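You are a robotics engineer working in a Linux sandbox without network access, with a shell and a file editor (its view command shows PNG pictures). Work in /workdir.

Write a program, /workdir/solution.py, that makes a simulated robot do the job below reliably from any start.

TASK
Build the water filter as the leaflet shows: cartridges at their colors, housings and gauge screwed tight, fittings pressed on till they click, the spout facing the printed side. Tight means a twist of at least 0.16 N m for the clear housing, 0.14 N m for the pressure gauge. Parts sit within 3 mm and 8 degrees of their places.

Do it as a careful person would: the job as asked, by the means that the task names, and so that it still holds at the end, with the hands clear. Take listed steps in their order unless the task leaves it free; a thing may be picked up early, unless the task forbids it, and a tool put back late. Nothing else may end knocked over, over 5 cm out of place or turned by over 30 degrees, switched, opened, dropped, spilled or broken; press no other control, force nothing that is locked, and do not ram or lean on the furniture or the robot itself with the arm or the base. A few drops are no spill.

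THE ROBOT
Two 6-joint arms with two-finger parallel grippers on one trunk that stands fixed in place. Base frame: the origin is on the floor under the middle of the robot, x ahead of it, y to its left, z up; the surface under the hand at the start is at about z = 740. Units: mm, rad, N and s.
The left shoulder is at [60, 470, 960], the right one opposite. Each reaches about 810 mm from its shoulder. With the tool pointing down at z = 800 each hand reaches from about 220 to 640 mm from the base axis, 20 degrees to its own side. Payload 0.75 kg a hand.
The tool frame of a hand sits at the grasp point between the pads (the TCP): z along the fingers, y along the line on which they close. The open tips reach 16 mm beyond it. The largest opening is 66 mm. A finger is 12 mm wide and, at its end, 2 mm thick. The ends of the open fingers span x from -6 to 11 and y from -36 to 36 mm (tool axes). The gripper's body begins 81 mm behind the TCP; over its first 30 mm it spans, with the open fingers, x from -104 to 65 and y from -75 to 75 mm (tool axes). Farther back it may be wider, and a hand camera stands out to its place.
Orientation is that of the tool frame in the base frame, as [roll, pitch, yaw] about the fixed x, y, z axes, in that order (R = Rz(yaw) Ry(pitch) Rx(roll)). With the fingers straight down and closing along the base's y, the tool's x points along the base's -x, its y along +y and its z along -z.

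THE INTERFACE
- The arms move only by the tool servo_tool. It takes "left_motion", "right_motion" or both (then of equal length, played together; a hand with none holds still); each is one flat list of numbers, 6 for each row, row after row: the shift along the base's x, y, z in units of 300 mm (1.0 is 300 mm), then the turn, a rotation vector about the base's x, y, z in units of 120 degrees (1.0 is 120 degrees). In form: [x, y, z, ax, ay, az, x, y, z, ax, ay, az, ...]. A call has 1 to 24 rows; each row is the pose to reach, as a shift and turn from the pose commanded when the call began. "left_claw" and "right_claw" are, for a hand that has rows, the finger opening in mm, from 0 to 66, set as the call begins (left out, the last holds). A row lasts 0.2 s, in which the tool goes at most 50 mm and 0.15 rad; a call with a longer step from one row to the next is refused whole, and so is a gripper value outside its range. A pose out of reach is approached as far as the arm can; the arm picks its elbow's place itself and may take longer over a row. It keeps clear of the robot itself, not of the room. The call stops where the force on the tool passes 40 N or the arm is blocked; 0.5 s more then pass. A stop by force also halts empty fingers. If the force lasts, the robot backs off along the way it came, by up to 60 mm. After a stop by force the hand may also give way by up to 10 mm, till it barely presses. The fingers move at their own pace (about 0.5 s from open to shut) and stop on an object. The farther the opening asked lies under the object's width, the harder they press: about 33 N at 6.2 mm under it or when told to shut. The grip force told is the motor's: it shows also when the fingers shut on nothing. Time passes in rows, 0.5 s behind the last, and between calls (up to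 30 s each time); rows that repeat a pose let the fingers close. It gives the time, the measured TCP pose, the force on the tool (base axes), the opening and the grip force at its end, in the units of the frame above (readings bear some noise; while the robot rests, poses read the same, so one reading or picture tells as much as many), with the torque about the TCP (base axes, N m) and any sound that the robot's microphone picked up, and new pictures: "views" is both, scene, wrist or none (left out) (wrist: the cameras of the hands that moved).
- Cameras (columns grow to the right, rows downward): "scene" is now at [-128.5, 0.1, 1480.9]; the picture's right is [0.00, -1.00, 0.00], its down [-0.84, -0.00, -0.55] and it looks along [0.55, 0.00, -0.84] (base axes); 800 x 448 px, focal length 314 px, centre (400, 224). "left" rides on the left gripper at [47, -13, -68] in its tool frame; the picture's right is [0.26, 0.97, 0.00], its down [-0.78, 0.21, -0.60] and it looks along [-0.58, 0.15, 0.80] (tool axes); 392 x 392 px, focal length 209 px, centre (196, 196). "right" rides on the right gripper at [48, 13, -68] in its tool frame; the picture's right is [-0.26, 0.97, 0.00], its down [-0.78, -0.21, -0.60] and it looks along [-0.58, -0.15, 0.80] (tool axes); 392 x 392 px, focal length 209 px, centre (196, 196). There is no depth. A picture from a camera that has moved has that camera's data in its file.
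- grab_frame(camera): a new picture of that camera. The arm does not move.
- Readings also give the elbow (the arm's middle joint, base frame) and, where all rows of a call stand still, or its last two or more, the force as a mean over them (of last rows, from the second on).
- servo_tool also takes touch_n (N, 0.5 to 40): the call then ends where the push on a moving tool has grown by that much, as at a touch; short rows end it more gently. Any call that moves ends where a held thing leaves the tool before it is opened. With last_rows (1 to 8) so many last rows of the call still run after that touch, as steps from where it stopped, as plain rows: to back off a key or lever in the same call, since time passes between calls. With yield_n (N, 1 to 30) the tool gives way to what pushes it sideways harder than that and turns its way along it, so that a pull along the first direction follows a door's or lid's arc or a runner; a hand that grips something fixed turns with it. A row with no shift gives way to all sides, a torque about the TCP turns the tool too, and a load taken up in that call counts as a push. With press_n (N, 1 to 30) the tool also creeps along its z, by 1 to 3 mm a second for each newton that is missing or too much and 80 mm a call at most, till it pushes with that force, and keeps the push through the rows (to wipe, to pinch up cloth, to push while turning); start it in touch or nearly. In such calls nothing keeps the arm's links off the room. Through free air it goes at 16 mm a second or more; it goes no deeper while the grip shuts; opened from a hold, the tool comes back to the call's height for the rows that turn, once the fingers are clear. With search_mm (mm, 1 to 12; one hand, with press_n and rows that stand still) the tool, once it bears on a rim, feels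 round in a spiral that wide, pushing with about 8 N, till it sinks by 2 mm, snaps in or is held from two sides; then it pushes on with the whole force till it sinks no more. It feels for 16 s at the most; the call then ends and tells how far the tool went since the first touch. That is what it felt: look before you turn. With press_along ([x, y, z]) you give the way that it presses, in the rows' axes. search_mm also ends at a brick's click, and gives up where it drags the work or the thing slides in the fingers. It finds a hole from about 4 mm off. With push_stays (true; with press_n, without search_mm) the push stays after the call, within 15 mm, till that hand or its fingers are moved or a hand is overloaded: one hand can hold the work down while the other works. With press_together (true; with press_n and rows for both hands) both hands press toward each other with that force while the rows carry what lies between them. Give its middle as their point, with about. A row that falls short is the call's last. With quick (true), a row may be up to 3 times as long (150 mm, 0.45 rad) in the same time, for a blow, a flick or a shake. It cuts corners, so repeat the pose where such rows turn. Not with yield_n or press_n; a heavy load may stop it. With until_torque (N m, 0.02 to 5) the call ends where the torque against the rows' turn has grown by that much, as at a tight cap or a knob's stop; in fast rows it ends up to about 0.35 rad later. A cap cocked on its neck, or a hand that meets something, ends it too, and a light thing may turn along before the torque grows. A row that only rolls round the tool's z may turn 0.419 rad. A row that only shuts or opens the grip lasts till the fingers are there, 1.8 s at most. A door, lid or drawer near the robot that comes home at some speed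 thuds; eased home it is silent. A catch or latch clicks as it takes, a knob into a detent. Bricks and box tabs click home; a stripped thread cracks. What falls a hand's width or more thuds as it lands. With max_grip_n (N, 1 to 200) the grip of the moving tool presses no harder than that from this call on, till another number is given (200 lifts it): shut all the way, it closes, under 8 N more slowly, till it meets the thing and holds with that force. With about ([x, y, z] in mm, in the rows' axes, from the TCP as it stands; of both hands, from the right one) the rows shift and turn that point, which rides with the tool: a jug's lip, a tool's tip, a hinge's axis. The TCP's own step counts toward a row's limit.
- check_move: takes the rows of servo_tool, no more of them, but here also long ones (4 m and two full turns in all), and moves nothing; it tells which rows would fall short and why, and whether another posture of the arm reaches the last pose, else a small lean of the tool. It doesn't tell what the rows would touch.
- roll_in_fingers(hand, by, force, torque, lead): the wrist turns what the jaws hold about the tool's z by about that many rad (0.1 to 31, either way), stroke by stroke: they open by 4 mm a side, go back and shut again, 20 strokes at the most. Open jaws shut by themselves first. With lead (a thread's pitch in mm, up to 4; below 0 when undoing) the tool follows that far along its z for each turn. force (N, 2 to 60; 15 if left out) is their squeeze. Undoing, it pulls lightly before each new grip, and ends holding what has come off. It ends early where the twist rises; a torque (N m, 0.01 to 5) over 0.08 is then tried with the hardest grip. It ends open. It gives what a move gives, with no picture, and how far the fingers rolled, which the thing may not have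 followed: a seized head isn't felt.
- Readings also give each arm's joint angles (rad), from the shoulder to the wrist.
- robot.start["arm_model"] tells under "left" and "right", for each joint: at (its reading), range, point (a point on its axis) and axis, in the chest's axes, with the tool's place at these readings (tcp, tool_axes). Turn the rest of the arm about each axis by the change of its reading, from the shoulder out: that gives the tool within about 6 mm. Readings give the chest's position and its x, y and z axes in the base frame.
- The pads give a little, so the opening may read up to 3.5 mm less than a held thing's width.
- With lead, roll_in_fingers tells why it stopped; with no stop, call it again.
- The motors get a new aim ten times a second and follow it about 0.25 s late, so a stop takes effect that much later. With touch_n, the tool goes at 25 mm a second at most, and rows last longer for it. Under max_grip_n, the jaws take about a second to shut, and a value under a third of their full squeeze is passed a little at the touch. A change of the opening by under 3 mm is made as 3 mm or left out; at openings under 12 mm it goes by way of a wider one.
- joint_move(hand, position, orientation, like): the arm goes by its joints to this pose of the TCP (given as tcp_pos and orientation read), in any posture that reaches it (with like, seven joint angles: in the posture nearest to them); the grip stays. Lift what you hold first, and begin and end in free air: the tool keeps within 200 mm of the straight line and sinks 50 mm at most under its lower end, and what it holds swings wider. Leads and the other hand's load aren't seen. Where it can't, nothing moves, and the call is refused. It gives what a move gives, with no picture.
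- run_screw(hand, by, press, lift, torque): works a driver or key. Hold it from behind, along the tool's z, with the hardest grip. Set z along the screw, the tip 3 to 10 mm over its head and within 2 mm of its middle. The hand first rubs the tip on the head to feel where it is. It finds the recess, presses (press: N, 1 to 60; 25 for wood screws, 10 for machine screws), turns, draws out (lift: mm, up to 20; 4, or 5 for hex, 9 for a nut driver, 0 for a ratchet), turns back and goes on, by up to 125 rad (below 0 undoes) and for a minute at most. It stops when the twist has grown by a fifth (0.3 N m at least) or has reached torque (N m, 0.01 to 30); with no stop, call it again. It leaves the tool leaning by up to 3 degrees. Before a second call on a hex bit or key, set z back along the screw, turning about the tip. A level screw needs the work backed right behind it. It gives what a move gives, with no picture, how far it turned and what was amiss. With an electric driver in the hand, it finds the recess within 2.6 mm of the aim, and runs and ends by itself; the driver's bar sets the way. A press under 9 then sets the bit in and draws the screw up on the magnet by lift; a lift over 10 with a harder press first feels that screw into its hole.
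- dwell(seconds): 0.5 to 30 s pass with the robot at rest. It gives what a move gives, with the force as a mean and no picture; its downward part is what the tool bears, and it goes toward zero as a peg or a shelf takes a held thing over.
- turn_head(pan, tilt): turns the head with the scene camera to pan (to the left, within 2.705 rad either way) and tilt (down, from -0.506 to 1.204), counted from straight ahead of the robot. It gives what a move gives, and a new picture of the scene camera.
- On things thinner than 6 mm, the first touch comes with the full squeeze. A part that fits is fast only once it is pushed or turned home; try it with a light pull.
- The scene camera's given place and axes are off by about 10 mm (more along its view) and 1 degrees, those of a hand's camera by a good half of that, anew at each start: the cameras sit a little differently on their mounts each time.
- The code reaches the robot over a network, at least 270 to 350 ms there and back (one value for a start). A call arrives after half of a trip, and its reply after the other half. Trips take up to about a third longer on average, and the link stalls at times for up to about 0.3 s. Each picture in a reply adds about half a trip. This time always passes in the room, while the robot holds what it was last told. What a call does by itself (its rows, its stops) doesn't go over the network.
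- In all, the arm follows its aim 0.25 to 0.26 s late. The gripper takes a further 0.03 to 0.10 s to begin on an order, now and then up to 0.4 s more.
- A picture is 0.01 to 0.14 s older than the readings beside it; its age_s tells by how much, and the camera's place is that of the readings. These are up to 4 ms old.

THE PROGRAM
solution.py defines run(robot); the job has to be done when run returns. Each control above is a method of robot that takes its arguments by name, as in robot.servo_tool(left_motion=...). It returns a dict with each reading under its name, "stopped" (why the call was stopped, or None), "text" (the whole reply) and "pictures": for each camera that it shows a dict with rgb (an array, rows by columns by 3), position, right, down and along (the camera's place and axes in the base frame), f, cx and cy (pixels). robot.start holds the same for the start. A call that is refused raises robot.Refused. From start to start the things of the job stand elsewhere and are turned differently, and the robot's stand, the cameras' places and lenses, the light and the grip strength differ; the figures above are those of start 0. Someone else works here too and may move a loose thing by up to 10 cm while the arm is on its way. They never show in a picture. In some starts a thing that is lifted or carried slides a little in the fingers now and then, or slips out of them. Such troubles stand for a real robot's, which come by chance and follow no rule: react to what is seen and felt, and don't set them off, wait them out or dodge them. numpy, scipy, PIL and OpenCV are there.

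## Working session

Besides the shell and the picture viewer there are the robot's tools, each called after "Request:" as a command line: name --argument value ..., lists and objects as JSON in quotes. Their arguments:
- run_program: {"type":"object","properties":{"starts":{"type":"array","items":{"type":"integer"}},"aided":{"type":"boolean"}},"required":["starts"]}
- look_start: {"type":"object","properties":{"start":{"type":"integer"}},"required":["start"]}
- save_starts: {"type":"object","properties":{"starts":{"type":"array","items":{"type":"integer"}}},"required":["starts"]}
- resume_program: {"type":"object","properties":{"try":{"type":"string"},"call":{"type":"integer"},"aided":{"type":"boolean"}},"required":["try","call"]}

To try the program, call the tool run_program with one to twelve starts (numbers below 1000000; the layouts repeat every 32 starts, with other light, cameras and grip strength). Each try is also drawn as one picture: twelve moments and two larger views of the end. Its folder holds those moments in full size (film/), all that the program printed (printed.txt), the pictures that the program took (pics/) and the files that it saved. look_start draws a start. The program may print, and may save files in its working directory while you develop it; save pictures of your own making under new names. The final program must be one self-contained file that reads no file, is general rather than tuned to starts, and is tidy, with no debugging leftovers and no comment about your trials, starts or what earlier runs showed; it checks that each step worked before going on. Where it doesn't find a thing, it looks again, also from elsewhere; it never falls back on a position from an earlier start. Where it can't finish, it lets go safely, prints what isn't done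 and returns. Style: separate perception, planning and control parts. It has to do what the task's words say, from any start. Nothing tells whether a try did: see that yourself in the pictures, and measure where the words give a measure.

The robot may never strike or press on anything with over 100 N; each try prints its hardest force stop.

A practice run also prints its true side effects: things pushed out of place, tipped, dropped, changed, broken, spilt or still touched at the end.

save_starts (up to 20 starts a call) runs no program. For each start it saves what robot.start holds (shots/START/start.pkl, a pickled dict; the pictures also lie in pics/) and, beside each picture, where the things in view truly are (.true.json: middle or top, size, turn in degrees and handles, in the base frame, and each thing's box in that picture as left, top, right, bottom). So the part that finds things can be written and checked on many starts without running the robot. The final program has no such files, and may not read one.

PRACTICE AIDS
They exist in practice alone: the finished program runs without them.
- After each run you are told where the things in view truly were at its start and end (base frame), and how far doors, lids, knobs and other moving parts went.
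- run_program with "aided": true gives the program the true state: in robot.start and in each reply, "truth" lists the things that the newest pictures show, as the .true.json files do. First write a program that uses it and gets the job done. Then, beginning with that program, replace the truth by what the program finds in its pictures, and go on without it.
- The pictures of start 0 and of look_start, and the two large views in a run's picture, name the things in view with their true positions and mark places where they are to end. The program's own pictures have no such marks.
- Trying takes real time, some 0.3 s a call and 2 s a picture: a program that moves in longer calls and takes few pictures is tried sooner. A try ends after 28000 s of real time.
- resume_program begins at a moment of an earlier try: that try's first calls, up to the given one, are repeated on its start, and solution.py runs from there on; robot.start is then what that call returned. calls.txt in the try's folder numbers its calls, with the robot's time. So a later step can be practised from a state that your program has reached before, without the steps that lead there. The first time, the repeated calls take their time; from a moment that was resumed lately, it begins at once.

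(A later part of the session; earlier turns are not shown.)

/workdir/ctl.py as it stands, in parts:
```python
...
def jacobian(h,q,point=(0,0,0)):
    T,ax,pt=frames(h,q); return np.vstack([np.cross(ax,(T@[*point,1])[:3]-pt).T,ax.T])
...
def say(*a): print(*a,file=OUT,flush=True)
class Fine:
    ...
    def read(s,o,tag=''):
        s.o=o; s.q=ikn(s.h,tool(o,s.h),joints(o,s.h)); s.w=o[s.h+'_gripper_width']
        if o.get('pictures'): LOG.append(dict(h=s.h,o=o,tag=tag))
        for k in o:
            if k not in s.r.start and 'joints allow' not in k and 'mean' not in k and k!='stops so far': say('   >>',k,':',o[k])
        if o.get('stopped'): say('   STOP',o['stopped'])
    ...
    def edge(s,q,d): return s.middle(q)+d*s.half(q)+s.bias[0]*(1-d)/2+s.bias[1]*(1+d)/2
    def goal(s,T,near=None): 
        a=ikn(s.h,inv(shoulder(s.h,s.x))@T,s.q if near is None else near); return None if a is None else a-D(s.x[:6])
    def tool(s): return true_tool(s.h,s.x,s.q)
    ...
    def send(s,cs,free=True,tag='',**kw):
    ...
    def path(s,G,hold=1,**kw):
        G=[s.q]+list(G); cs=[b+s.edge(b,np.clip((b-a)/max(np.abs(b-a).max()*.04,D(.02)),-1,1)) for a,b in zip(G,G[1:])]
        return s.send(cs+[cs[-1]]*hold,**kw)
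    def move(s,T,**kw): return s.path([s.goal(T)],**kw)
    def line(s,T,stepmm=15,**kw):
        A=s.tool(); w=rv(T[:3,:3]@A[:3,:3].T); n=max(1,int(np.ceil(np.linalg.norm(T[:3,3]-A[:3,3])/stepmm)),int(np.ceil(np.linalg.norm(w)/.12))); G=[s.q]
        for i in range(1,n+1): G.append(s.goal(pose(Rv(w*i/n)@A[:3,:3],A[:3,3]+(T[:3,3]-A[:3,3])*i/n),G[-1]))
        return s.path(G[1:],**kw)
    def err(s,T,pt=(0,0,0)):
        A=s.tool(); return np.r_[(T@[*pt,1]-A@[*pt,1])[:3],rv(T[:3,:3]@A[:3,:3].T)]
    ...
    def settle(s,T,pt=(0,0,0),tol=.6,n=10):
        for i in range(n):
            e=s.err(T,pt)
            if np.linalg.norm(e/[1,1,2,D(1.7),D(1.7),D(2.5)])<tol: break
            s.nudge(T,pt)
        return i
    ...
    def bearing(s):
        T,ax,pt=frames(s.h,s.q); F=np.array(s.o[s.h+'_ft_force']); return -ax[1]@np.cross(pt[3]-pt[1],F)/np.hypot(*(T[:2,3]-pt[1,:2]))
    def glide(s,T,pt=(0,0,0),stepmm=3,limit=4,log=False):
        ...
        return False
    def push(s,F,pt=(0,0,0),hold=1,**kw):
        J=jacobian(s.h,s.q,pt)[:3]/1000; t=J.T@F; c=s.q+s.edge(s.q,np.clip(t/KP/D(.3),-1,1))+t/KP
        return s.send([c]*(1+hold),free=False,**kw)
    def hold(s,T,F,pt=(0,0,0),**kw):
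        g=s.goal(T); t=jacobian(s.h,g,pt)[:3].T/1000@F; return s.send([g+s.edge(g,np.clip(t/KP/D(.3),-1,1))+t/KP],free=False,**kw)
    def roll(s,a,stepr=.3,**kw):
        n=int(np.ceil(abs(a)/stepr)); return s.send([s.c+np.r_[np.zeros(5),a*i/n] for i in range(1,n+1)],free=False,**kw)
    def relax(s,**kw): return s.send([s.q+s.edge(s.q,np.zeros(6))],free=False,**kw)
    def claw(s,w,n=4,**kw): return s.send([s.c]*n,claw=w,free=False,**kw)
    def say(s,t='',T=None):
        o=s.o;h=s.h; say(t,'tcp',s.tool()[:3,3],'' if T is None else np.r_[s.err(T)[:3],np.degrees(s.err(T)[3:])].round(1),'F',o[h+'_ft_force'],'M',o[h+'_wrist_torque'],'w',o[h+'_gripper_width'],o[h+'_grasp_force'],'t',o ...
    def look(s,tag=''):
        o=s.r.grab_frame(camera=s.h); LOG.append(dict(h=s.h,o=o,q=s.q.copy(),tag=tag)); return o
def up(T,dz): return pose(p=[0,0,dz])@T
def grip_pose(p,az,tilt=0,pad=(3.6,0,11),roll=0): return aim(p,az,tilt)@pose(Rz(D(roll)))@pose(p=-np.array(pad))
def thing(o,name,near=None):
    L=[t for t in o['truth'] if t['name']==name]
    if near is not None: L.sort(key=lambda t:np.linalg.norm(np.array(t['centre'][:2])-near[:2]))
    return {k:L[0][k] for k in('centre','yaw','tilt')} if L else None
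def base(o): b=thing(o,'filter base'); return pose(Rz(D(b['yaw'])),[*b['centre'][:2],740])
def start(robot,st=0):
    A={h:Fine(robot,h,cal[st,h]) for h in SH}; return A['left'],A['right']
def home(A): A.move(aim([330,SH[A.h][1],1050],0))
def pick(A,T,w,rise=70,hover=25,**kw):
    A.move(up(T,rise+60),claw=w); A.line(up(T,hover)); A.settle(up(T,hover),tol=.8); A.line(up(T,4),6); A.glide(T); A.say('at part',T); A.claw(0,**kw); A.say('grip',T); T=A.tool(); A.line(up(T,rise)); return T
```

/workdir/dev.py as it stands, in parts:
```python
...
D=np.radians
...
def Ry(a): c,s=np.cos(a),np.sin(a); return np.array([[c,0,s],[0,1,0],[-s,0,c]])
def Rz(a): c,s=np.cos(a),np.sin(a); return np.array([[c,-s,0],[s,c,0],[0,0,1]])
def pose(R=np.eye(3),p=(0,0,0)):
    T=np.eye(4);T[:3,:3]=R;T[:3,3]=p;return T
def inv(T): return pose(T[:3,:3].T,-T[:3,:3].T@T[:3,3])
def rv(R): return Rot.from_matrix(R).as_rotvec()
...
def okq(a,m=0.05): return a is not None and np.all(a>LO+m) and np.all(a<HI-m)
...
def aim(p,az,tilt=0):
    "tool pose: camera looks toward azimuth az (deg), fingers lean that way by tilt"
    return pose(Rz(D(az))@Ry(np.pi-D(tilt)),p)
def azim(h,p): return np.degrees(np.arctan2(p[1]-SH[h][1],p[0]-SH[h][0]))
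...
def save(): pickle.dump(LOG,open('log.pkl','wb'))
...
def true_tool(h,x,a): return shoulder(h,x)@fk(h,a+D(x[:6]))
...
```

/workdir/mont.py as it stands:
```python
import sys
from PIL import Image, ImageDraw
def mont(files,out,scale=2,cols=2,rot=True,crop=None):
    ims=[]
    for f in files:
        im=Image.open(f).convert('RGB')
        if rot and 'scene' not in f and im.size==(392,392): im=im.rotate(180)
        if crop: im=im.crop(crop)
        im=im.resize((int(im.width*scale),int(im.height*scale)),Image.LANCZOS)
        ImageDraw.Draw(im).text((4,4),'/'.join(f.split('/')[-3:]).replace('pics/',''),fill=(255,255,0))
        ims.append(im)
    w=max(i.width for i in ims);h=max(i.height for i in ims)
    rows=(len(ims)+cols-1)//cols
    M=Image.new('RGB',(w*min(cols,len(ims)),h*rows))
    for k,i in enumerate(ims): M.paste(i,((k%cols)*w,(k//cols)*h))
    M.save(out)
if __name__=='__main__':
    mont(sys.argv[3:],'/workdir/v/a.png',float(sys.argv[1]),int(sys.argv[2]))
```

Request:
resume_program --try "016_start0" --call 204 --aided true

```text
start 0: the program ran to its end; ended at 870 s after 415 calls; force stops 1, the hardest at 63 N; side effects: none; picture: runs/018_start0/film.png
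truly, at the start (base frame, mm): filter base middle [432.0, 57.0, 775.0], turned -90.0 degrees; rubber seal middle [306.0, 459.0, 744.0], turned -147.0 degrees; white cartridge middle [601.0, 367.0, 785.0], turned 104.0 degrees; blue centering cap middle [289.0, 189.0, 748.0], turned -48.0 degrees; rubber seal middle [408.0, 413.0, 744.0], turned 44.0 degrees; black cartridge middle [635.0, 476.0, 785.0], turned 85.0 degrees; blue centering cap middle [351.0, 335.0, 748.0], turned -115.0 degrees; rubber seal middle [271.0, 365.0, 744.0], turned 120.0 degrees; orange cartridge middle [609.0, 170.0, 785.0], turned -153.0 degrees; blue centering cap middle [513.0, 328.0, 748.0], turned 21.0 degrees; inlet elbow middle [235.0, 102.0, 749.0], turned -106.0 degrees; red port cap middle [288.0, 48.0, 749.0], turned -126.0 degrees; green flow knob middle [309.0, -224.0, 751.0], turned -172.0 degrees; pressure gauge middle [396.0, -260.0, 756.0], turned 146.0 degrees; clear housing middle [599.0, -63.0, 768.0], turned 103.0 degrees; clear housing middle [666.0, -195.0, 768.0], turned -10.0 degrees
truly, at the end (base frame, mm): filter base middle [401.0, -44.0, 775.0], turned -88.0 degrees; white cartridge middle [427.0, 45.0, 834.0], turned 51.0 degrees; blue centering cap middle [431.0, 44.0, 885.0], turned -43.0 degrees; black cartridge middle [429.0, -44.0, 825.0], turned 28.0 degrees; blue centering cap middle [429.0, -39.0, 876.0], turned -144.0 degrees; rubber seal middle [271.0, 365.0, 744.0], turned 120.0 degrees; orange cartridge middle [431.0, -131.0, 825.0], turned 176.0 degrees; blue centering cap middle [431.0, -131.0, 873.0], turned -17.0 degrees; inlet elbow middle [235.0, 102.0, 749.0], turned -106.0 degrees; red port cap middle [357.0, -45.0, 777.0], turned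 -132.0 degrees; green flow knob middle [359.0, -107.0, 777.0], turned -165.0 degrees; pressure gauge middle [355.0, 17.0, 783.0], turned -63.0 degrees; clear housing middle [599.0, -63.0, 768.0], turned 103.0 degrees; clear housing middle [666.0, -195.0, 768.0], turned -10.0 degrees; clear housing middle [577.0, -380.0, 768.0], turned -119.0 degrees; chrome spout middle [409.0, -370.0, 752.0], turned -150.0 degrees
```

```bash
cd /workdir; cut -c1-150 runs/018_start0/t.txt | grep -v '^at part'
```

```text
== rubber seal -88
grip tcp [309.36 457.57 756.87] [ 0.2  1.3 -0.4  0.1  0.5  0. ] F [5.2, -4.7, 13.9] M [0.0, 0.41, 0.06] w 22.8 33.0 t 322.1
hover tcp [424.87  48.38 830.29] [ 0.9 -1.3  0.6 -0.1 -0.1  0.4] F [-12.7, 15.7, -0.7] M [-0.25, -0.15, 0.0] w 22.4 33.3 t 342.7
{'centre': [424.0, 50.0, 819.0], 'yaw': 167.0, 'tilt': 0} [424.46  50.48 780.  ]
   glide [ -0.72   0.83 -12.77] -0.5
   glide [ -0.65   0.8  -10.25] -2.5
   glide [-0.33  0.78 -8.84] -1.0
   glide [-0.53  0.88 -7.64] -1.9
   glide [-0.87 -0.51 -5.75] 0.2
   glide [-0.86 -0.51 -5.75] 1.6
   glide [-0.95 -0.59 -5.56] 9.0
contact False tcp [426.75  47.5  824.4 ] [ -1.   -0.4 -27.5  -0.5  -0.2  -0.1] F [7.3, -8.3, 15.0] M [0.45, 0.24, 0.03] w 24.4 33.9 t 351.1
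{'centre': [426.0, 49.0, 813.0], 'yaw': 167.0, 'tilt': 0}
{'centre': [426.0, 49.0, 808.0], 'yaw': 169.0, 'tilt': 23}
== rubber seal 0
grip tcp [409.9  418.79 759.43] [-3.7 -5.5 -2.5  0.   0.7 -0.3] F [5.3, 5.3, 14.1] M [0.26, 0.22, 0.05] w 24.1 33.2 t 375.6
hover tcp [431.39 -35.   833.13] [ 0.   0.2  0.3 -0.3  0.  -0. ] F [-12.2, 17.2, 1.5] M [-0.21, -0.17, -0.05] w 23.4 32.8 t 387.8
{'centre': [432.0, -35.0, 819.0], 'yaw': -1.0, 'tilt': 1} [426.   -37.51 780.  ]
   glide [ -0.18   0.74 -10.98] 0.3
   glide [ 0.53  2.36 -9.51] -0.7
   glide [-0.31  1.33 -7.39] 0.2
   glide [-0.51  1.38 -7.29] 5.1
contact False tcp [432.02 -36.17 828.71] [ -0.6   1.4 -29.3  -0.   -0.2   0.2] F [6.2, -9.1, 10.9] M [0.21, 0.47, -0.04] w 23.4 33.2 t 392.9
{'centre': [433.0, -36.0, 815.0], 'yaw': -1.0, 'tilt': 0}
{'centre': [463.0, -28.0, 770.0], 'yaw': -115.0, 'tilt': 180}
== rubber seal 88
   >> left hand out of reach, approached as far as the arm can : row 5 (row 5: the arm would meet the robot's body; short by 15.0 mm and 0.0 rad)
   >> left hand out of reach, approached as far as the arm can : row 1 (row 1: the arm would meet the robot's body; short by 38.0 mm and 0.07 rad)
   >> left hand out of reach, approached as far as the arm can : row 1 (row 1: the arm would meet the robot's body; short by 42.0 mm and 0.07 rad)
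   >> left hand out of reach, approached as far as the arm can : row 1 (row 1: the arm would meet the robot's body; short by 42.0 mm and 0.07 rad)
   >> left hand out of reach, approached as far as the arm can : row 1 (row 1: the arm would meet the robot's body; short by 44.0 mm and 0.07 rad)
   >> left hand out of reach, approached as far as the arm can : row 1 (row 1: the arm would meet the robot's body; short by 23.0 mm and 0.035 rad)
   >> left hand out of reach, approached as far as the arm can : row 1 (row 1: the arm would meet the robot's body; short by 24.0 mm and 0.035 rad)
   >> left hand out of reach, approached as far as the arm can : row 1 (row 1: the arm would meet the robot's body; short by 23.0 mm and 0.035 rad)
   >> left hand out of reach, approached as far as the arm can : row 1 (row 1: the arm would meet the robot's body; short by 15.0 mm and 0.017 rad)
   >> left hand out of reach, approached as far as the arm can : row 1 (row 1: the arm would meet the robot's body; short by 26.0 mm and 0.035 rad)
   >> left hand out of reach, approached as far as the arm can : row 1 (row 1: the arm would meet the robot's body; short by 28.0 mm and 0.035 rad)
   >> left hand out of reach, approached as far as the arm can : row 1 (row 1: the arm would meet the robot's body; short by 42.0 mm and 0.052 rad)
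   >> left hand out of reach, approached as far as the arm can : row 1 (row 1: the arm would meet the robot's body; short by 6.0 mm and 0.0 rad)
   >> left hand out of reach, approached as far as the arm can : row 1 (row 1: the arm would meet the robot's body; short by 11.0 mm and 0.017 rad)
   >> left hand out of reach, approached as far as the arm can : row 1 (row 1: the arm would meet the robot's body; short by 11.0 mm and 0.017 rad)
   >> left hand out of reach, approached as far as the arm can : row 1 (row 1: the arm would meet the robot's body; short by 12.0 mm and 0.017 rad)
   >> left hand out of reach, approached as far as the arm can : row 1 (row 1: the arm would meet the robot's body; short by 11.0 mm and 0.017 rad)
   >> left hand out of reach, approached as far as the arm can : row 1 (row 1: the arm would meet the robot's body; short by 11.0 mm and 0.017 rad)
   >> left hand out of reach, approached as far as the arm can : row 1 (row 1: the arm would meet the robot's body; short by 11.0 mm and 0.017 rad)
   >> left hand out of reach, approached as far as the arm can : row 1 (row 1: the arm would meet the robot's body; short by 12.0 mm and 0.017 rad)
   >> left hand out of reach, approached as far as the arm can : row 1 (row 1: the arm would meet the robot's body; short by 11.0 mm and 0.017 rad)
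   >> left hand out of reach, approached as far as the arm can : row 1 (row 1: the arm would meet the robot's body; short by 12.0 mm and 0.017 rad)
   >> left hand out of reach, approached as far as the arm can : row 1 (row 1: the arm would meet the robot's body; short by 12.0 mm and 0.017 rad)
   >> left hand out of reach, approached as far as the arm can : row 1 (row 1: the arm would meet the robot's body; short by 11.0 mm and 0.035 rad)
   >> left hand out of reach, approached as far as the arm can : row 1 (row 1: the arm would meet the robot's body; short by 12.0 mm and 0.035 rad)
   >> left hand out of reach, approached as far as the arm can : row 1 (row 1: the arm would meet the robot's body; short by 12.0 mm and 0.035 rad)
   >> left hand out of reach, approached as far as the arm can : row 1 (row 1: the arm would meet the robot's body; short by 12.0 mm and 0.035 rad)
   >> left hand out of reach, approached as far as the arm can : row 1 (row 1: the arm would meet the robot's body; short by 13.0 mm and 0.035 rad)
   >> left hand out of reach, approached as far as the arm can : row 1 (row 1: the arm would meet the robot's body; short by 12.0 mm and 0.035 rad)
   >> left hand out of reach, approached as far as the arm can : row 1 (row 1: the arm would meet the robot's body; short by 12.0 mm and 0.035 rad)
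   >> left hand out of reach, approached as far as the arm can : row 1 (row 1: the arm would meet the robot's body; short by 12.0 mm and 0.035 rad)
   >> left hand out of reach, approached as far as the arm can : row 1 (row 1: the arm would meet the robot's body; short by 13.0 mm and 0.035 rad)
   >> left hand out of reach, approached as far as the arm can : row 1 (row 1: the arm would meet the robot's body; short by 13.0 mm and 0.035 rad)
   >> left hand out of reach, approached as far as the arm can : row 1 (row 1: the arm would meet the robot's body; short by 12.0 mm and 0.035 rad)
   >> left hand out of reach, approached as far as the arm can : row 1 (row 1: the arm would meet the robot's body; short by 13.0 mm and 0.035 rad)
   >> left hand out of reach, approached as far as the arm can : row 1 (row 1: the arm would meet the robot's body; short by 13.0 mm and 0.035 rad)
   >> left hand out of reach, approached as far as the arm can : row 1 (row 1: the arm would meet the robot's body; short by 14.0 mm and 0.035 rad)
   >> left hand out of reach, approached as far as the arm can : row 1 (row 1: the arm would meet the robot's body; short by 15.0 mm and 0.035 rad)
   >> left hand out of reach, approached as far as the arm can : row 1 (row 1: the arm would meet the robot's body; short by 15.0 mm and 0.035 rad)
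   >> left hand out of reach, approached as far as the arm can : row 1 (row 1: the arm would meet the robot's body; short by 15.0 mm and 0.035 rad)
   >> left hand out of reach, approached as far as the arm can : row 1 (row 1: the arm would meet the robot's body; short by 15.0 mm and 0.035 rad)
   >> left hand out of reach, approached as far as the arm can : row 1 (row 1: the arm would meet the robot's body; short by 15.0 mm and 0.035 rad)
   >> left hand out of reach, approached as far as the arm can : row 1 (row 1: the arm would meet the robot's body; short by 16.0 mm and 0.035 rad)
   >> left hand out of reach, approached as far as the arm can : row 1 (row 1: the arm would meet the robot's body; short by 16.0 mm and 0.035 rad)
   >> left hand out of reach, approached as far as the arm can : row 1 (row 1: the arm would meet the robot's body; short by 17.0 mm and 0.035 rad)
   >> left hand out of reach, approached as far as the arm can : row 1 (row 1: the arm would meet the robot's body; short by 18.0 mm and 0.052 rad)
   >> left hand out of reach, approached as far as the arm can : row 1 (row 1: the arm would meet the robot's body; short by 17.0 mm and 0.052 rad)
   >> left hand out of reach, approached as far as the arm can : row 1 (row 1: the arm would meet the robot's body; short by 18.0 mm and 0.052 rad)
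   >> left hand out of reach, approached as far as the arm can : row 1 (row 1: the arm would meet the robot's body; short by 18.0 mm and 0.052 rad)
   >> left hand out of reach, approached as far as the arm can : row 1 (row 1: the arm would meet the robot's body; short by 19.0 mm and 0.052 rad)
   >> left hand out of reach, approached as far as the arm can : row 1 (row 1: the arm would meet the robot's body; short by 19.0 mm and 0.052 rad)
   >> left hand out of reach, approached as far as the arm can : row 1 (row 1: the arm would meet the robot's body; short by 20.0 mm and 0.052 rad)
   >> left hand out of reach, approached as far as the arm can : row 1 (row 1: the arm would meet the robot's body; short by 19.0 mm and 0.052 rad)
grip tcp [252.81 369.58 822.47] [ 13.4  -2.2 -66.6  -0.4  -1.2   0.3] F [0.1, -1.5, 2.6] M [0.14, 0.27, 0.07] w 0.0 23.1 t 464.7
   >> left hand out of reach, approached as far as the arm can : row 1 (row 1: the arm would meet the robot's body; short by 44.0 mm and 0.087 rad)
   >> left hand out of reach, approached as far as the arm can : row 1 (row 1: the arm would meet the robot's body; short by 25.0 mm and 0.035 rad)
   >> left hand out of reach, approached as far as the arm can : row 1 (row 1: the arm would meet the robot's body; short by 31.0 mm and 0.017 rad)
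   >> stopped in row 3 (left hand) : the force on the tool passed its limit at 63 N (the readings are from after the stop); the commanded pose is now 
   STOP stopped in row 3 (left hand): the force on the tool passed its limit at 63 N (the readings are from after the stop); the commanded pose is now
hover tcp [ 415.61 -110.93  896.48] [-1.1 -1.1 -0.  -0.  -0.2  0.8] F [15.0, -24.5, -2.6] M [0.24, 0.23, 0.03] w 0.0 0.1 t 485.0
{'centre': [466.0, -32.0, 770.0], 'yaw': -114.0, 'tilt': 180} [ 427.53 -125.5   780.  ]
   glide [ 0.27 -2.19 -9.28] -8.2
   glide [-0.53  0.44 -8.89] -8.7
   glide [-1.01  0.1  -9.07] -7.5
   glide [-0.87 -0.35 -7.01] -8.7
   glide [ 1.02 -1.1  -2.18] -8.7
   glide [ 0.69 -0.45 -1.39] -4.8
   glide [ 0.03 -0.53 -1.86] -2.6
   glide [-1.18 -0.37 -2.16] -1.5
   glide [-1.98  0.27 -2.66] -1.3
   glide [-0.78 -0.67 -1.22] -1.9
   glide [-0.26 -1.63 -0.49] -1.3
contact True tcp [ 414.64 -110.04  858.22] [-0.1 -2.   4.3  0.8  0.4 -0.1] F [-2.8, 6.7, 2.7] M [-0.08, 0.0, 0.03] w 0.0 0.0 t 519.4
{'centre': [466.0, -32.0, 770.0], 'yaw': -114.0, 'tilt': 180}
{'centre': [466.0, -32.0, 770.0], 'yaw': -114.0, 'tilt': 180}
== white cartridge -88
grip tcp [604.43 366.82 821.17] [-2.8  0.1 -0.8  0.1  0.7  0.2] F [-14.1, 2.7, 0.6] M [-0.07, -0.14, 0.03] w 38.6 32.9 t 546.8
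hover tcp [427.14  48.35 894.32] [-0.1 -0.1  0.8 -0.  -0.   0.3] F [1.1, -3.0, 6.9] M [0.38, 0.3, 0.04] w 38.6 32.4 t 560.1
{'centre': [426.0, 50.0, 859.0], 'yaw': 65.0, 'tilt': 1} [424.46  50.48 789.  ]
   glide [-0.69  0.12 -8.43] 0.3
   glide [-0.7   0.03 -7.63] 3.4
   glide [-1.77  1.43 -7.55] 5.2
contact False tcp [428.5   47.22 890.74] [ -1.5   1.  -20.6   0.3   0.2  -0.3] F [8.7, -8.6, 12.5] M [0.27, 0.42, 0.03] w 38.6 33.2 t 564.0
{'centre': [427.0, 49.0, 855.0], 'yaw': 66.0, 'tilt': 2}
{'centre': [427.0, 45.0, 834.0], 'yaw': 50.0, 'tilt': 0}
== black cartridge 0
grip tcp [633.91 475.69 818.35] [ 0.3  0.3  2.  -0.1 -0.6  0.1] F [4.1, -2.0, 5.6] M [0.1, 0.31, 0.01] w 38.9 33.2 t 589.7
hover tcp [425.32 -37.07 893.13] [-0.2  0.3 -0.8 -0.3 -0.2 -0.1] F [0.8, 2.3, 3.7] M [0.25, 0.15, -0.03] w 38.9 32.5 t 601.8
{'centre': [427.0, -39.0, 860.0], 'yaw': 30.0, 'tilt': 0} [426.   -37.51 789.  ]
   glide [  0.04   0.94 -11.13] -0.0
   glide [-0.12 -0.66 -8.79] 0.5
   glide [-0.89 -0.6  -7.89] 1.3
   glide [-1.33  0.44 -6.72] 1.3
   glide [-1.26  2.04 -4.31] 0.8
   glide [-0.37  0.97 -3.16] -0.6
   glide [ 0.41  0.04 -1.06] -0.6
   glide [ 0.79 -1.07 -0.02] 0.3
contact True tcp [425.25 -37.9  863.79] [-0.1  1.1  3.6  0.2  0.3  0.3] F [-2.1, -0.3, 4.6] M [0.39, 0.28, 0.02] w 38.6 32.6 t 618.4
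{'centre': [428.0, -41.0, 831.0], 'yaw': 28.0, 'tilt': 4}
{'centre': [429.0, -43.0, 825.0], 'yaw': 27.0, 'tilt': 0}
== orange cartridge 88
grip tcp [607.93 171.62 819.9 ] [-0.8 -0.6  0.  -0.   0.  -0.3] F [-8.0, 5.5, 4.3] M [-0.15, -0.25, 0.0] w 38.9 32.5 t 642.3
hover tcp [ 427.94 -122.69  894.81] [-0.5 -0.9 -0.9 -0.1  0.1  0.1] F [8.4, -13.1, -5.9] M [0.19, 0.19, 0.02] w 38.9 33.4 t 661.9
{'centre': [430.0, -124.0, 861.0], 'yaw': 177.0, 'tilt': 1} [ 427.53 -125.5   789.  ]
   glide [ -1.47   1.71 -15.44] -9.1
   glide [ -1.77  -0.1  -13.85] -10.5
   glide [  0.2   -1.63 -11.79] -9.3
   glide [  0.63  -0.03 -11.77] -8.9
   glide [ 0.69 -0.   -8.35] -9.7
   glide [-1.43 -1.05 -8.7 ] -7.9
   glide [-1.82 -0.85 -6.97] -8.1
   glide [-2.7   0.76 -7.05] -1.0
   glide [-1.29 -0.57 -7.27] -0.8
   glide [-0.63 -0.15 -7.29] 0.1
   glide [-0.55  0.71 -7.32] 0.4
   glide [-0.64  1.59 -6.82] 0.0
   glide [-0.54  1.57 -6.6 ] 0.2
   glide [-0.15  0.89 -6.62] 1.1
   glide [ 0.18 -0.29 -2.23] -0.9
   glide [0.27 0.15 3.1 ] 0.2
contact True tcp [ 426.81 -123.78  866.29] [ 0.6  0.2  2.6  0.2  0.2 -0. ] F [0.7, -3.6, 5.4] M [0.41, 0.24, 0.01] w 38.9 32.6 t 686.0
{'centre': [430.0, -128.0, 832.0], 'yaw': 176.0, 'tilt': 5}
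{'centre': [431.0, -131.0, 825.0], 'yaw': 176.0, 'tilt': 0}
== blue centering cap -88
grip tcp [286.79 191.57 762.84] [ 3.1 -3.7  2.6 -0.5 -0.3 -0.1] F [2.0, -1.5, 5.9] M [-0.26, -0.33, -0.03] w 44.9 32.5 t 719.4
hover tcp [421.35  54.43 916.29] [ 0.8 -1.5 -0.5  0.4  0.6  0.1] F [5.5, -6.4, -3.1] M [0.28, 0.18, 0.0] w 44.9 31.6 t 737.9
{'centre': [425.0, 51.0, 902.0], 'yaw': -43.0, 'tilt': 2} [424.46  50.48 879.  ]
   glide [ -0.64   1.52 -12.73] -8.6
   glide [ 0.69 -0.38 -8.15] -10.4
   glide [-1.23  0.42 -8.65] -1.6
   glide [-0.7   0.17 -5.31] -0.6
   glide [-1.06  1.1  -3.15] -0.7
   glide [ 0.37 -0.59  2.11] -1.7
contact True tcp [423.45  49.85 901.59] [-1.3  3.1  0.2  0.4  0.   0.1] F [5.8, -7.1, 12.1] M [0.09, 0.29, -0.03] w 44.9 32.1 t 750.6
{'centre': [427.0, 46.0, 887.0], 'yaw': -43.0, 'tilt': 2}
{'centre': [431.0, 44.0, 885.0], 'yaw': -43.0, 'tilt': 11}
== blue centering cap 0
grip tcp [352.17 335.14 768.43] [-3.8  1.1 -3.2  0.   0.6 -0.2] F [-9.1, 5.5, 14.6] M [-0.21, -0.26, -0.06] w 19.8 32.9 t 775.5
   >> left hand out of reach, approached as far as the arm can : row 4 (row 4: the arm can't take that pose from this posture; short by 9.0 mm and 0.0
hover tcp [427.08 -38.02 921.41] [ 0.   0.1  0.  -0.5 -0.4 -0.1] F [-4.8, 6.4, 1.6] M [0.1, -0.07, 0.03] w 19.8 32.9 t 794.7
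{'centre': [430.0, -40.0, 902.0], 'yaw': -145.0, 'tilt': 1} [426.   -37.51 879.  ]
   glide [ 0.85  0.16 -8.28] 0.2
   glide [ 0.83  0.08 -2.23] -1.3
   glide [-0.44 -0.82  0.76] -0.4
contact True tcp [425.69 -32.47 899.18] [ 1.4 -5.5  8.3  0.   0.  -0.1] F [4.1, -5.6, 3.0] M [-0.16, -0.01, 0.01] w 19.8 33.2 t 800.9
{'centre': [429.0, -35.0, 880.0], 'yaw': -145.0, 'tilt': 0}
{'centre': [429.0, -39.0, 876.0], 'yaw': -144.0, 'tilt': 12}
== blue centering cap 88
grip tcp [511.01 328.82 767.72] [-3.7  1.  -3.7  0.2  0.6 -0.1] F [-5.9, 1.5, 17.4] M [0.21, 0.21, -0.08] w 19.8 33.4 t 833.5
hover tcp [ 426.55 -123.73  921.21] [ 0.   0.2 -0.5 -0.3 -0.5  0. ] F [-12.5, 22.2, -0.9] M [-0.23, -0.07, 0.0] w 19.8 33.1 t 852.5
{'centre': [431.0, -129.0, 902.0], 'yaw': -18.0, 'tilt': 0} [ 427.53 -125.5   879.  ]
   glide [ 0.76  0.   -6.36] -1.1
   glide [-0.7  -0.21  0.04] -0.3
contact True tcp [ 426.14 -120.71  901.5 ] [ 0.4 -2.9  5.2 -0.2  0.1  0.1] F [14.9, -23.5, -4.9] M [-0.11, -0.01, 0.0] w 19.8 33.0 t 858.7
{'centre': [431.0, -126.0, 883.0], 'yaw': -19.0, 'tilt': 0}
{'centre': [431.0, -131.0, 873.0], 'yaw': -17.0, 'tilt': 0}
```

```bash
cd /workdir
cat > solution.py <<'EOF'
import sys; sys.path.insert(0,'/workdir')
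from ctl import *
def run(robot):
    L,R=start(robot); A=R; yaw=-119; u=np.array([np.cos(D(yaw)),np.sin(D(yaw)),0]); p=np.array([577,-380,768.6])+u*(119-65.4)
    T=grip_pose(p,yaw+180,0,pad=(2,0,5)); say(np.degrees(A.goal(T)))
    pick(A,T,66,rise=20,hover=45); A.look('20')
    for z in(60,140): A.line(up(T,z),10,views='both',tag=str(z))
    for f in(20,12,8,5,3,2):
        A.send([A.c]*6,claw=0,max_grip_n=f,free=False,views='wrist',tag='f%d'%f); A.say(f)
    save()
EOF
```

```text
(no output)
```

Request:
resume_program --try "016_start0" --call 204 --aided true

```text
start 0: the program ran to its end; ended at 346 s after 24 calls; force stops 0; side effects: none; picture: runs/019_start0/film.png
truly, at the start (base frame, mm): filter base middle [432.0, 57.0, 775.0], turned -90.0 degrees; rubber seal middle [306.0, 459.0, 744.0], turned -147.0 degrees; white cartridge middle [601.0, 367.0, 785.0], turned 104.0 degrees; blue centering cap middle [289.0, 189.0, 748.0], turned -48.0 degrees; rubber seal middle [408.0, 413.0, 744.0], turned 44.0 degrees; black cartridge middle [635.0, 476.0, 785.0], turned 85.0 degrees; blue centering cap middle [351.0, 335.0, 748.0], turned -115.0 degrees; rubber seal middle [271.0, 365.0, 744.0], turned 120.0 degrees; orange cartridge middle [609.0, 170.0, 785.0], turned -153.0 degrees; blue centering cap middle [513.0, 328.0, 748.0], turned 21.0 degrees; inlet elbow middle [235.0, 102.0, 749.0], turned -106.0 degrees; red port cap middle [288.0, 48.0, 749.0], turned -126.0 degrees; green flow knob middle [309.0, -224.0, 751.0], turned -172.0 degrees; pressure gauge middle [396.0, -260.0, 756.0], turned 146.0 degrees; clear housing middle [599.0, -63.0, 768.0], turned 103.0 degrees; clear housing middle [666.0, -195.0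, 768.0], turned -10.0 degrees
truly, at the end (base frame, mm): filter base middle [398.0, -38.0, 775.0], turned -89.0 degrees; rubber seal middle [306.0, 459.0, 744.0], turned -147.0 degrees; white cartridge middle [601.0, 367.0, 785.0], turned 104.0 degrees; blue centering cap middle [289.0, 189.0, 748.0], turned -48.0 degrees; rubber seal middle [408.0, 413.0, 744.0], turned 44.0 degrees; black cartridge middle [635.0, 476.0, 785.0], turned 85.0 degrees; blue centering cap middle [351.0, 335.0, 748.0], turned -115.0 degrees; rubber seal middle [271.0, 365.0, 744.0], turned 120.0 degrees; orange cartridge middle [609.0, 170.0, 785.0], turned -153.0 degrees; blue centering cap middle [513.0, 328.0, 748.0], turned 21.0 degrees; inlet elbow middle [235.0, 102.0, 749.0], turned -106.0 degrees; red port cap middle [354.0, -39.0, 777.0], turned -131.0 degrees; green flow knob middle [355.0, -101.0, 777.0], turned -166.0 degrees; pressure gauge middle [353.0, 23.0, 783.0], turned -63.0 degrees; clear housing middle [599.0, -63.0, 768.0], turned 103.0 degrees; clear housing middle [666.0, -195.0, 768.0], turned -10.0 degrees
```

```bash
cd /workdir; cut -c1-150 runs/019_start0/t.txt | head -30; python3 mont.py 0.9 4 $(ls runs/019_start0/pics/*right.png | tail -9)
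```

```text
[  5.99  44.05  78.56  -1.54  60.07 -52.31]
at part tcp [ 551.08 -424.5   773.93] [ 0.9 -0.6 -0.3 -0.1 -0.2  0.1] F [-13.9, -1.1, 3.8] M [0.07, -0.07, -0.05] w 66.0 0.1 t 323.0
grip tcp [ 551.37 -424.71  773.94] [ 0.6 -0.4 -0.3 -0.1 -0.2  0. ] F [-8.4, -0.2, 4.0] M [0.07, 0.1, -0.06] w 54.5 33.3 t 324.9
20 tcp [ 551.86 -425.53  915.04]  F [10.9, 0.5, -4.4] M [-0.11, 0.13, 0.0] w 54.8 20.1 t 334.4
12 tcp [ 552.15 -425.73  915.75]  F [2.9, 0.9, -7.1] M [-0.09, -0.2, 0.0] w 55.1 14.0 t 336.7
8 tcp [ 552.65 -425.64  916.87]  F [4.6, 0.3, -5.7] M [-0.12, -0.03, 0.04] w 55.1 8.0 t 339.0
5 tcp [ 552.65 -425.64  917.59]  F [8.5, 1.0, -3.2] M [-0.11, 0.07, -0.01] w 55.1 7.3 t 341.2
   >> stopped in row 5 (right hand) : the held thing left the tool; the commanded pose is now the measured one
   STOP stopped in row 5 (right hand): the held thing left the tool; the commanded pose is now the measured one
3 tcp [ 553.15 -425.45  918.02]  F [9.2, 0.3, 3.2] M [0.1, 0.28, -0.03] w 38.3 0.1 t 343.8
2 tcp [ 551.96 -425.44  917.88]  F [-10.2, -0.8, -2.5] M [0.11, -0.3, 0.03] w 0.0 3.0 t 346.0
```

View /workdir/v/a.png

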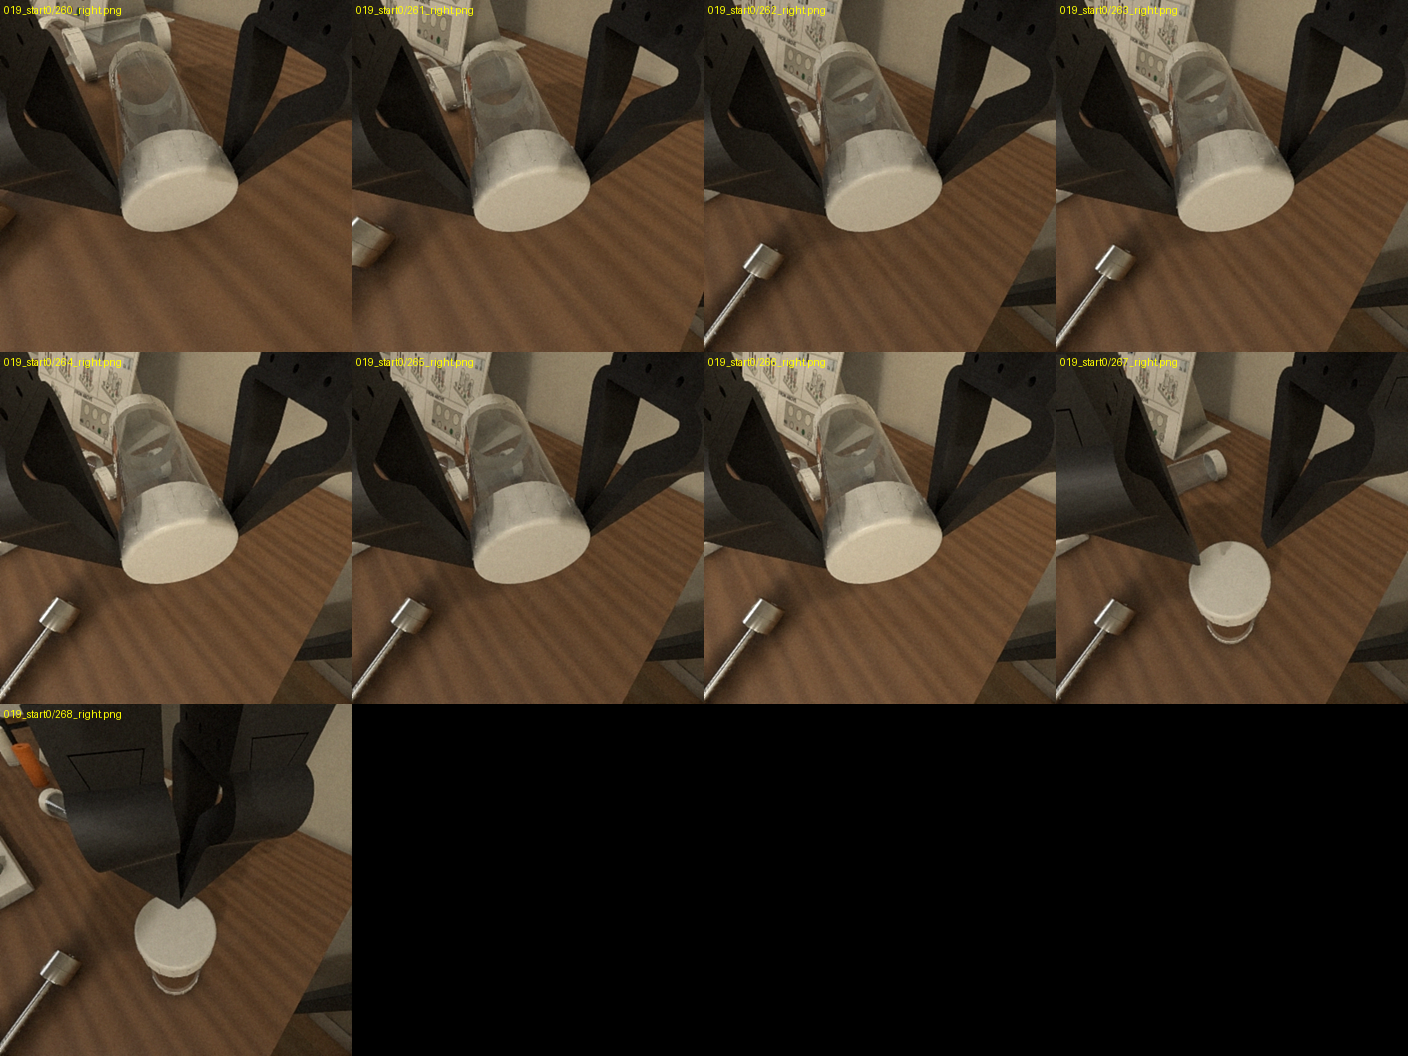

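```bash
cd /workdir
cat >> ctl.py <<'EOF'
def best_place(A,Q,G,step=10):
    c=[]
    for a in range(0,360,step):
        T=Q@pose(Rz(D(a)))@inv(G); g=A.goal(T,np.array([0,0,0,0,1,0]))
        if okq(g,.1) and g[2]>.7: c.append((abs(g[3])+.1*abs(g[5])+(g[4]<.25)*3,a,g))
    c.sort(key=lambda t:t[0]); say('place',c[0][1],np.degrees(c[0][2])); return Q@pose(Rz(D(c[0][1])))@inv(G)
EOF
cat > solution.py <<'EOF'
import sys; sys.path.insert(0,'/workdir')
from ctl import *
def run(robot):
    L,R=start(robot); A=R; B=base(R.o); yaw=-119; u=np.array([np.cos(D(yaw)),np.sin(D(yaw)),0]); c=np.array([577,-380,768.6]); p=c+u*(117-65.4)
    P=pose(Rz(D(yaw))@Ry(np.pi/2),c-u*65.4)
    T=grip_pose(p,yaw+180,40,pad=(2,0,5)); say(np.degrees(A.goal(T)))
    T=pick(A,T,66,rise=150,hover=45); G=inv(T)@P; A.look('held')
    q=(B@[88,28,26,1])[:3]; T=best_place(A,pose(p=q),G); pt=G[:3,3]
    A.move(up(T,130),views='both'); A.line(up(T,30),8); A.settle(up(T,20),pt); A.look('hover'); A.say('hover',T)
    A.glide(up(T,-2),pt,log=True); A.say('down',T); A.look('down'); A.relax(); A.claw(66); A.line(A.tool()@pose(p=[0,0,-60]),views='both'); A.line(up(A.tool(),50))
    T0=aim(q,azim(A.h,q)); T=up(T0,123)@pose(Rz(D(-150)))
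    A.move(up(T,70)); A.line(up(T,35)); A.settle(up(T,35)); A.line(T,6); A.settle(T); A.claw(0,max_grip_n=20,n=7); A.look('top')
    for k in range(5):
        for i in range(5):
            z=A.tool()[2,3]; T1=up(T0,z-q[2]); A.hold(T1@pose(Rz(A.c[5]-A.goal(T1)[5])),[0,0,-3]); o=A.roll(D(60),.15,until_torque=.15)
            say(k,i,(A.tool()[:3,3]-q).round(1),'q6 %.0f lag %.2f'%(np.degrees(A.q[5]),np.degrees(A.c-A.q)[5]),A.o['right_wrist_torque'][2],A.w,thing(A.o,'filter base')['yaw'])
            if o['stopped']: break
        if o['stopped']: break
        A.relax(); A.claw(66); A.roll(D(-150)-A.c[5],.4); A.settle(up(T,-2)); A.claw(0,n=7)
    for i in range(8):
        A.roll(D(.7)); say((A.tool()[:3,3]-q).round(1),'q6 %.1f lag %.2f'%(np.degrees(A.q[5]),np.degrees(A.c-A.q)[5]),A.o['right_wrist_torque'][2],A.w,thing(A.o,'filter base')['yaw'])
    A.relax(); A.claw(66); A.line(up(A.tool(),60),views='both'); home(A)
    save()
EOF
```

```text
(no output)
```

Request:
resume_program --try "016_start0" --call 204 --aided true

```text
start 0: the program crashed; ended at 323 s after 9 calls; force stops 0; side effects: wf housing2 is still touched; picture: runs/020_start0/film.png
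truly, at the start (base frame, mm): filter base middle [432.0, 57.0, 775.0], turned -90.0 degrees; rubber seal middle [306.0, 459.0, 744.0], turned -147.0 degrees; white cartridge middle [601.0, 367.0, 785.0], turned 104.0 degrees; blue centering cap middle [289.0, 189.0, 748.0], turned -48.0 degrees; rubber seal middle [408.0, 413.0, 744.0], turned 44.0 degrees; black cartridge middle [635.0, 476.0, 785.0], turned 85.0 degrees; blue centering cap middle [351.0, 335.0, 748.0], turned -115.0 degrees; rubber seal middle [271.0, 365.0, 744.0], turned 120.0 degrees; orange cartridge middle [609.0, 170.0, 785.0], turned -153.0 degrees; blue centering cap middle [513.0, 328.0, 748.0], turned 21.0 degrees; inlet elbow middle [235.0, 102.0, 749.0], turned -106.0 degrees; red port cap middle [288.0, 48.0, 749.0], turned -126.0 degrees; green flow knob middle [309.0, -224.0, 751.0], turned -172.0 degrees; pressure gauge middle [396.0, -260.0, 756.0], turned 146.0 degrees; clear housing middle [599.0, -63.0, 768.0], turned 103.0 degrees; clear housing middle [666.0, -195.0, 768.0], turned -10.0 degrees
truly, at the end (base frame, mm): filter base middle [398.0, -38.0, 775.0], turned -89.0 degrees; rubber seal middle [306.0, 459.0, 744.0], turned -147.0 degrees; white cartridge middle [601.0, 367.0, 785.0], turned 104.0 degrees; blue centering cap middle [289.0, 189.0, 748.0], turned -48.0 degrees; rubber seal middle [408.0, 413.0, 744.0], turned 44.0 degrees; black cartridge middle [635.0, 476.0, 785.0], turned 85.0 degrees; blue centering cap middle [351.0, 335.0, 748.0], turned -115.0 degrees; rubber seal middle [271.0, 365.0, 744.0], turned 120.0 degrees; orange cartridge middle [609.0, 170.0, 785.0], turned -153.0 degrees; blue centering cap middle [513.0, 328.0, 748.0], turned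 21.0 degrees; inlet elbow middle [235.0, 102.0, 749.0], turned -106.0 degrees; red port cap middle [354.0, -39.0, 777.0], turned -131.0 degrees; green flow knob middle [355.0, -101.0, 777.0], turned -166.0 degrees; pressure gauge middle [353.0, 23.0, 783.0], turned -63.0 degrees; clear housing middle [599.0, -63.0, 768.0], turned 103.0 degrees; clear housing middle [666.0, -195.0, 768.0], turned -10.0 degrees
Traceback (most recent call last):
  File "solution.py", line 9, in run
    A.move(up(T,130),views='both'); A.line(up(T,30),8); A.settle(up(T,20),pt); A.look('hover'); A.say('hover',T)
    ~~~~~~^^^^^^^^^^^^^^^^^^^^^^^^
  File "/workdir/ctl.py", line 64, in move
    def move(s,T,**kw): return s.path([s.goal(T)],**kw)
                               ~~~~~~^^^^^^^^^^^^^^^^^^
  File "/workdir/ctl.py", line 62, in path
    G=[s.q]+list(G); cs=[b+s.edge(b,np.clip((b-a)/max(np.abs(b-a).max()*.04,D(.02)),-1,1)) for a,b in zip(G,G[1:])]
                                             ~^~
TypeError: unsupported operand type(s) for -: 'NoneType' and 'float'
```

```bash
cd /workdir; cut -c1-170 runs/020_start0/t.txt | head -70; python3 mont.py 0.9 4 $(ls runs/020_start0/pics/*right.png | tail -7)
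```

```text
[  -8.01   40.88   96.75   57.99   46.71 -111.46]
at part tcp [ 550.97 -426.39  774.05] [ 0.2 -0.2 -0.3 -0.2 -0.   0.1] F [-11.5, 0.6, 5.0] M [0.15, 0.07, 0.26] w 66.0 0.1 t 317.5
grip tcp [ 551.77 -426.79  773.87] [-0.6  0.2 -0.2 -0.1  0.   0. ] F [-12.9, 2.2, 4.0] M [-0.1, -0.09, -0.21] w 55.4 33.1 t 319.4
place 150 [ 28.04  57.67  43.38  40.82 108.91  62.95]
```

View /workdir/v/a.png

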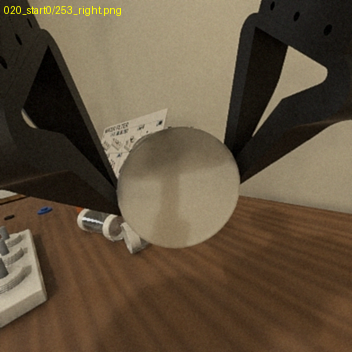

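```bash
cd /workdir
python3 - <<'EOF'
s=open('ctl.py').read()
s=s.replace("    def push(",'''    def aimed(s,T,pt):
        "error at the entry plane if only the shoulder were moved"
        q=s.q.copy(); z=(T@[*pt,1])[2]
        for i in range(3): q[1]+=(z-(true_tool(s.h,s.x,q)@[*pt,1])[2])/jacobian(s.h,q,pt)[2,1]
        A=true_tool(s.h,s.x,q); return np.r_[(T@[*pt,1]-A@[*pt,1])[:2],rv(T[:3,:3]@A[:3,:3].T)],q
    def line_up(s,T,pt,tol=.4,n=14):
        W=1/np.array([.2,.2,D(.6),D(.6),D(1)]); one=np.ones(6); k=[0,2,3,4,5]
        for i in range(n):
            e,q=s.aimed(T,pt); lag=s.c-s.q; rest=s.q+s.edge(s.q,0*one)
            if np.linalg.norm(e[:2])<tol and np.linalg.norm(e[2:4])<D(1.2):
                if abs(s.c[2]-rest[2])<D(.15): break
                c=s.c.copy(); c[2]=rest[2]; s.send([c],free=False); continue
            J=jacobian(s.h,q,pt); J=np.delete(J-np.outer(J[:,1],J[2]/J[2,1]),2,0)[:,k]*W[:,None]
            slack=np.r_[(s.edge(s.q,one)-lag)[k],(lag-s.edge(s.q,-one))[k]].clip(0); pen=1/D(np.tile([.7,.4,1.5,1.5,1.5],2))+slack/D(.4)**2
            x=nnls(np.vstack([np.hstack([J,-J]),np.diag(pen)]),np.r_[e*W,np.zeros(10)])[0]; dq=x[:5]-x[5:]; d=np.sign(dq); sl=np.where(d>0,slack[:5],slack[5:])
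            c=s.c.copy(); c[k]+=np.where(np.abs(dq)>D(.02),.8*dq+d*sl*np.where(np.abs(dq)>D(.3),1,.6),0)
            if abs(dq[1])<=D(.02): c[2]=rest[2]
            s.send([c],free=False)
        say('   lined up',i,e[:2],np.degrees(e[2:]))
    def sink(s,T,pt,stepmm=2,limit=4,log=False):
        for i in range(30):
            z=s.err(T,pt)[2]
            if z>-.5: return True
            c=s.c.copy(); c[1]=max(c[1],(s.q+s.edge(s.q,np.ones(6)))[1]-D(.1))+max(z,-stepmm)/jacobian(s.h,s.q,pt)[2,1]; s.send([c],free=False); e=s.err(T,pt)
            if log: say('   sink',e[:3],'%.1f'%(s.bearing()-s.drag))
            if e[2]-z<.3*min(stepmm,-z) and s.bearing()-s.drag>limit: return False
        return False
    def push(''')
s+='''
def enter(A,T,pt,depth=4,log=True):
    A.line(up(T,14),8); A.settle(up(T,14),pt,tol=1.5,n=3); A.line(up(T,5),5); A.line_up(T,pt); return A.sink(up(T,-depth),pt,log=log)
def best_place(A,Q,G,step=10,rise=0,az=None):
    c=[]
    for a in range(0,360,step):
        T=Q@pose(Rz(D(a)))@inv(G); g=A.goal(T,np.array([0,0,0,0,1,0])); g2=A.goal(up(T,rise),np.array([0,0,0,0,1,0]))
        if okq(g,.1) and okq(g2,.1) and g2[2]>.6: c.append((abs(g[3])*.3+.1*abs(g[5])+(g[4]<.3)*3+(g2[4]<.3)*3+max(0,g[4]-1.3),a,g))
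    c.sort(key=lambda t:t[0]); say('place',c[0][1],np.degrees(c[0][2])); return Q@pose(Rz(D(c[0][1])))@inv(G)
'''
open('ctl.py','w').write(s)
EOF
cat > solution.py <<'EOF'
import sys; sys.path.insert(0,'/workdir')
from ctl import *
def run(robot):
    L,R=start(robot); A=R; B=base(R.o); yaw=-119; u=np.array([np.cos(D(yaw)),np.sin(D(yaw)),0]); c=np.array([577,-380,768.6]); p=c+u*(117-65.4)
    P=pose(Rz(D(yaw))@Ry(np.pi/2),c-u*65.4)
    T=grip_pose(p,yaw+180,35,pad=(2,0,5)); T=pick(A,T,66,rise=170,hover=45); G=inv(T)@P
    q=np.array([570,-450,740]); T=best_place(A,pose(p=q),G,rise=80); pt=G[:3,3]
    A.move(up(T,80)); A.line(up(T,8),8); A.settle(up(T,8),pt,tol=1.5); A.sink(up(T,-4),pt,log=True); A.say('down',T); A.claw(66); A.line(up(A.tool(),10)@pose(p=[0,0,-40])); A.line(up(A.tool(),60),views='wrist')
    T=grip_pose(q+[0,0,120],2,0,pad=(0,0,3)); A.move(up(T,70)); A.line(up(T,35)); A.settle(up(T,35)); A.line(T,6); A.settle(T); A.claw(0); T=A.tool(); G=inv(T)@pose(p=q); pt=G[:3,3]; A.line(up(T,90),views='wrist')
    q=(B@[88,28,26,1])[:3]; T0=aim(q,azim(A.h,q)); T=up(T0,123)@pose(Rz(D(-150))); A.move(up(T,90)); say(enter(A,up(T,14),pt)); A.look('in'); A.sink(up(T,-2),pt,log=True); A.say('down',T)
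    A.claw(0,max_grip_n=20)
    for k in range(5):
        for i in range(5):
            z=A.tool()[2,3]; T1=up(T0,z-q[2]); A.hold(T1@pose(Rz(A.c[5]-A.goal(T1)[5])),[0,0,-3]); o=A.roll(D(60),.15,until_torque=.15)
            say(k,i,(A.tool()[:3,3]-q).round(1),'q6 %.0f lag %.2f'%(np.degrees(A.q[5]),np.degrees(A.c-A.q)[5]),A.o['right_wrist_torque'][2],A.w,thing(A.o,'filter base')['yaw'])
            if o['stopped']: break
        if o['stopped']: break
        A.relax(); A.claw(66); A.roll(D(-150)-A.c[5],.4); A.settle(T); A.claw(0,n=7)
    for i in range(8):
        A.roll(D(.7)); say((A.tool()[:3,3]-q).round(1),'q6 %.1f lag %.2f'%(np.degrees(A.q[5]),np.degrees(A.c-A.q)[5]),A.o['right_wrist_torque'][2],A.w,thing(A.o,'filter base')['yaw'])
    A.relax(); A.claw(66); A.line(up(A.tool(),60),views='both'); home(A)
    save()
EOF
```

```text
(no output)
```

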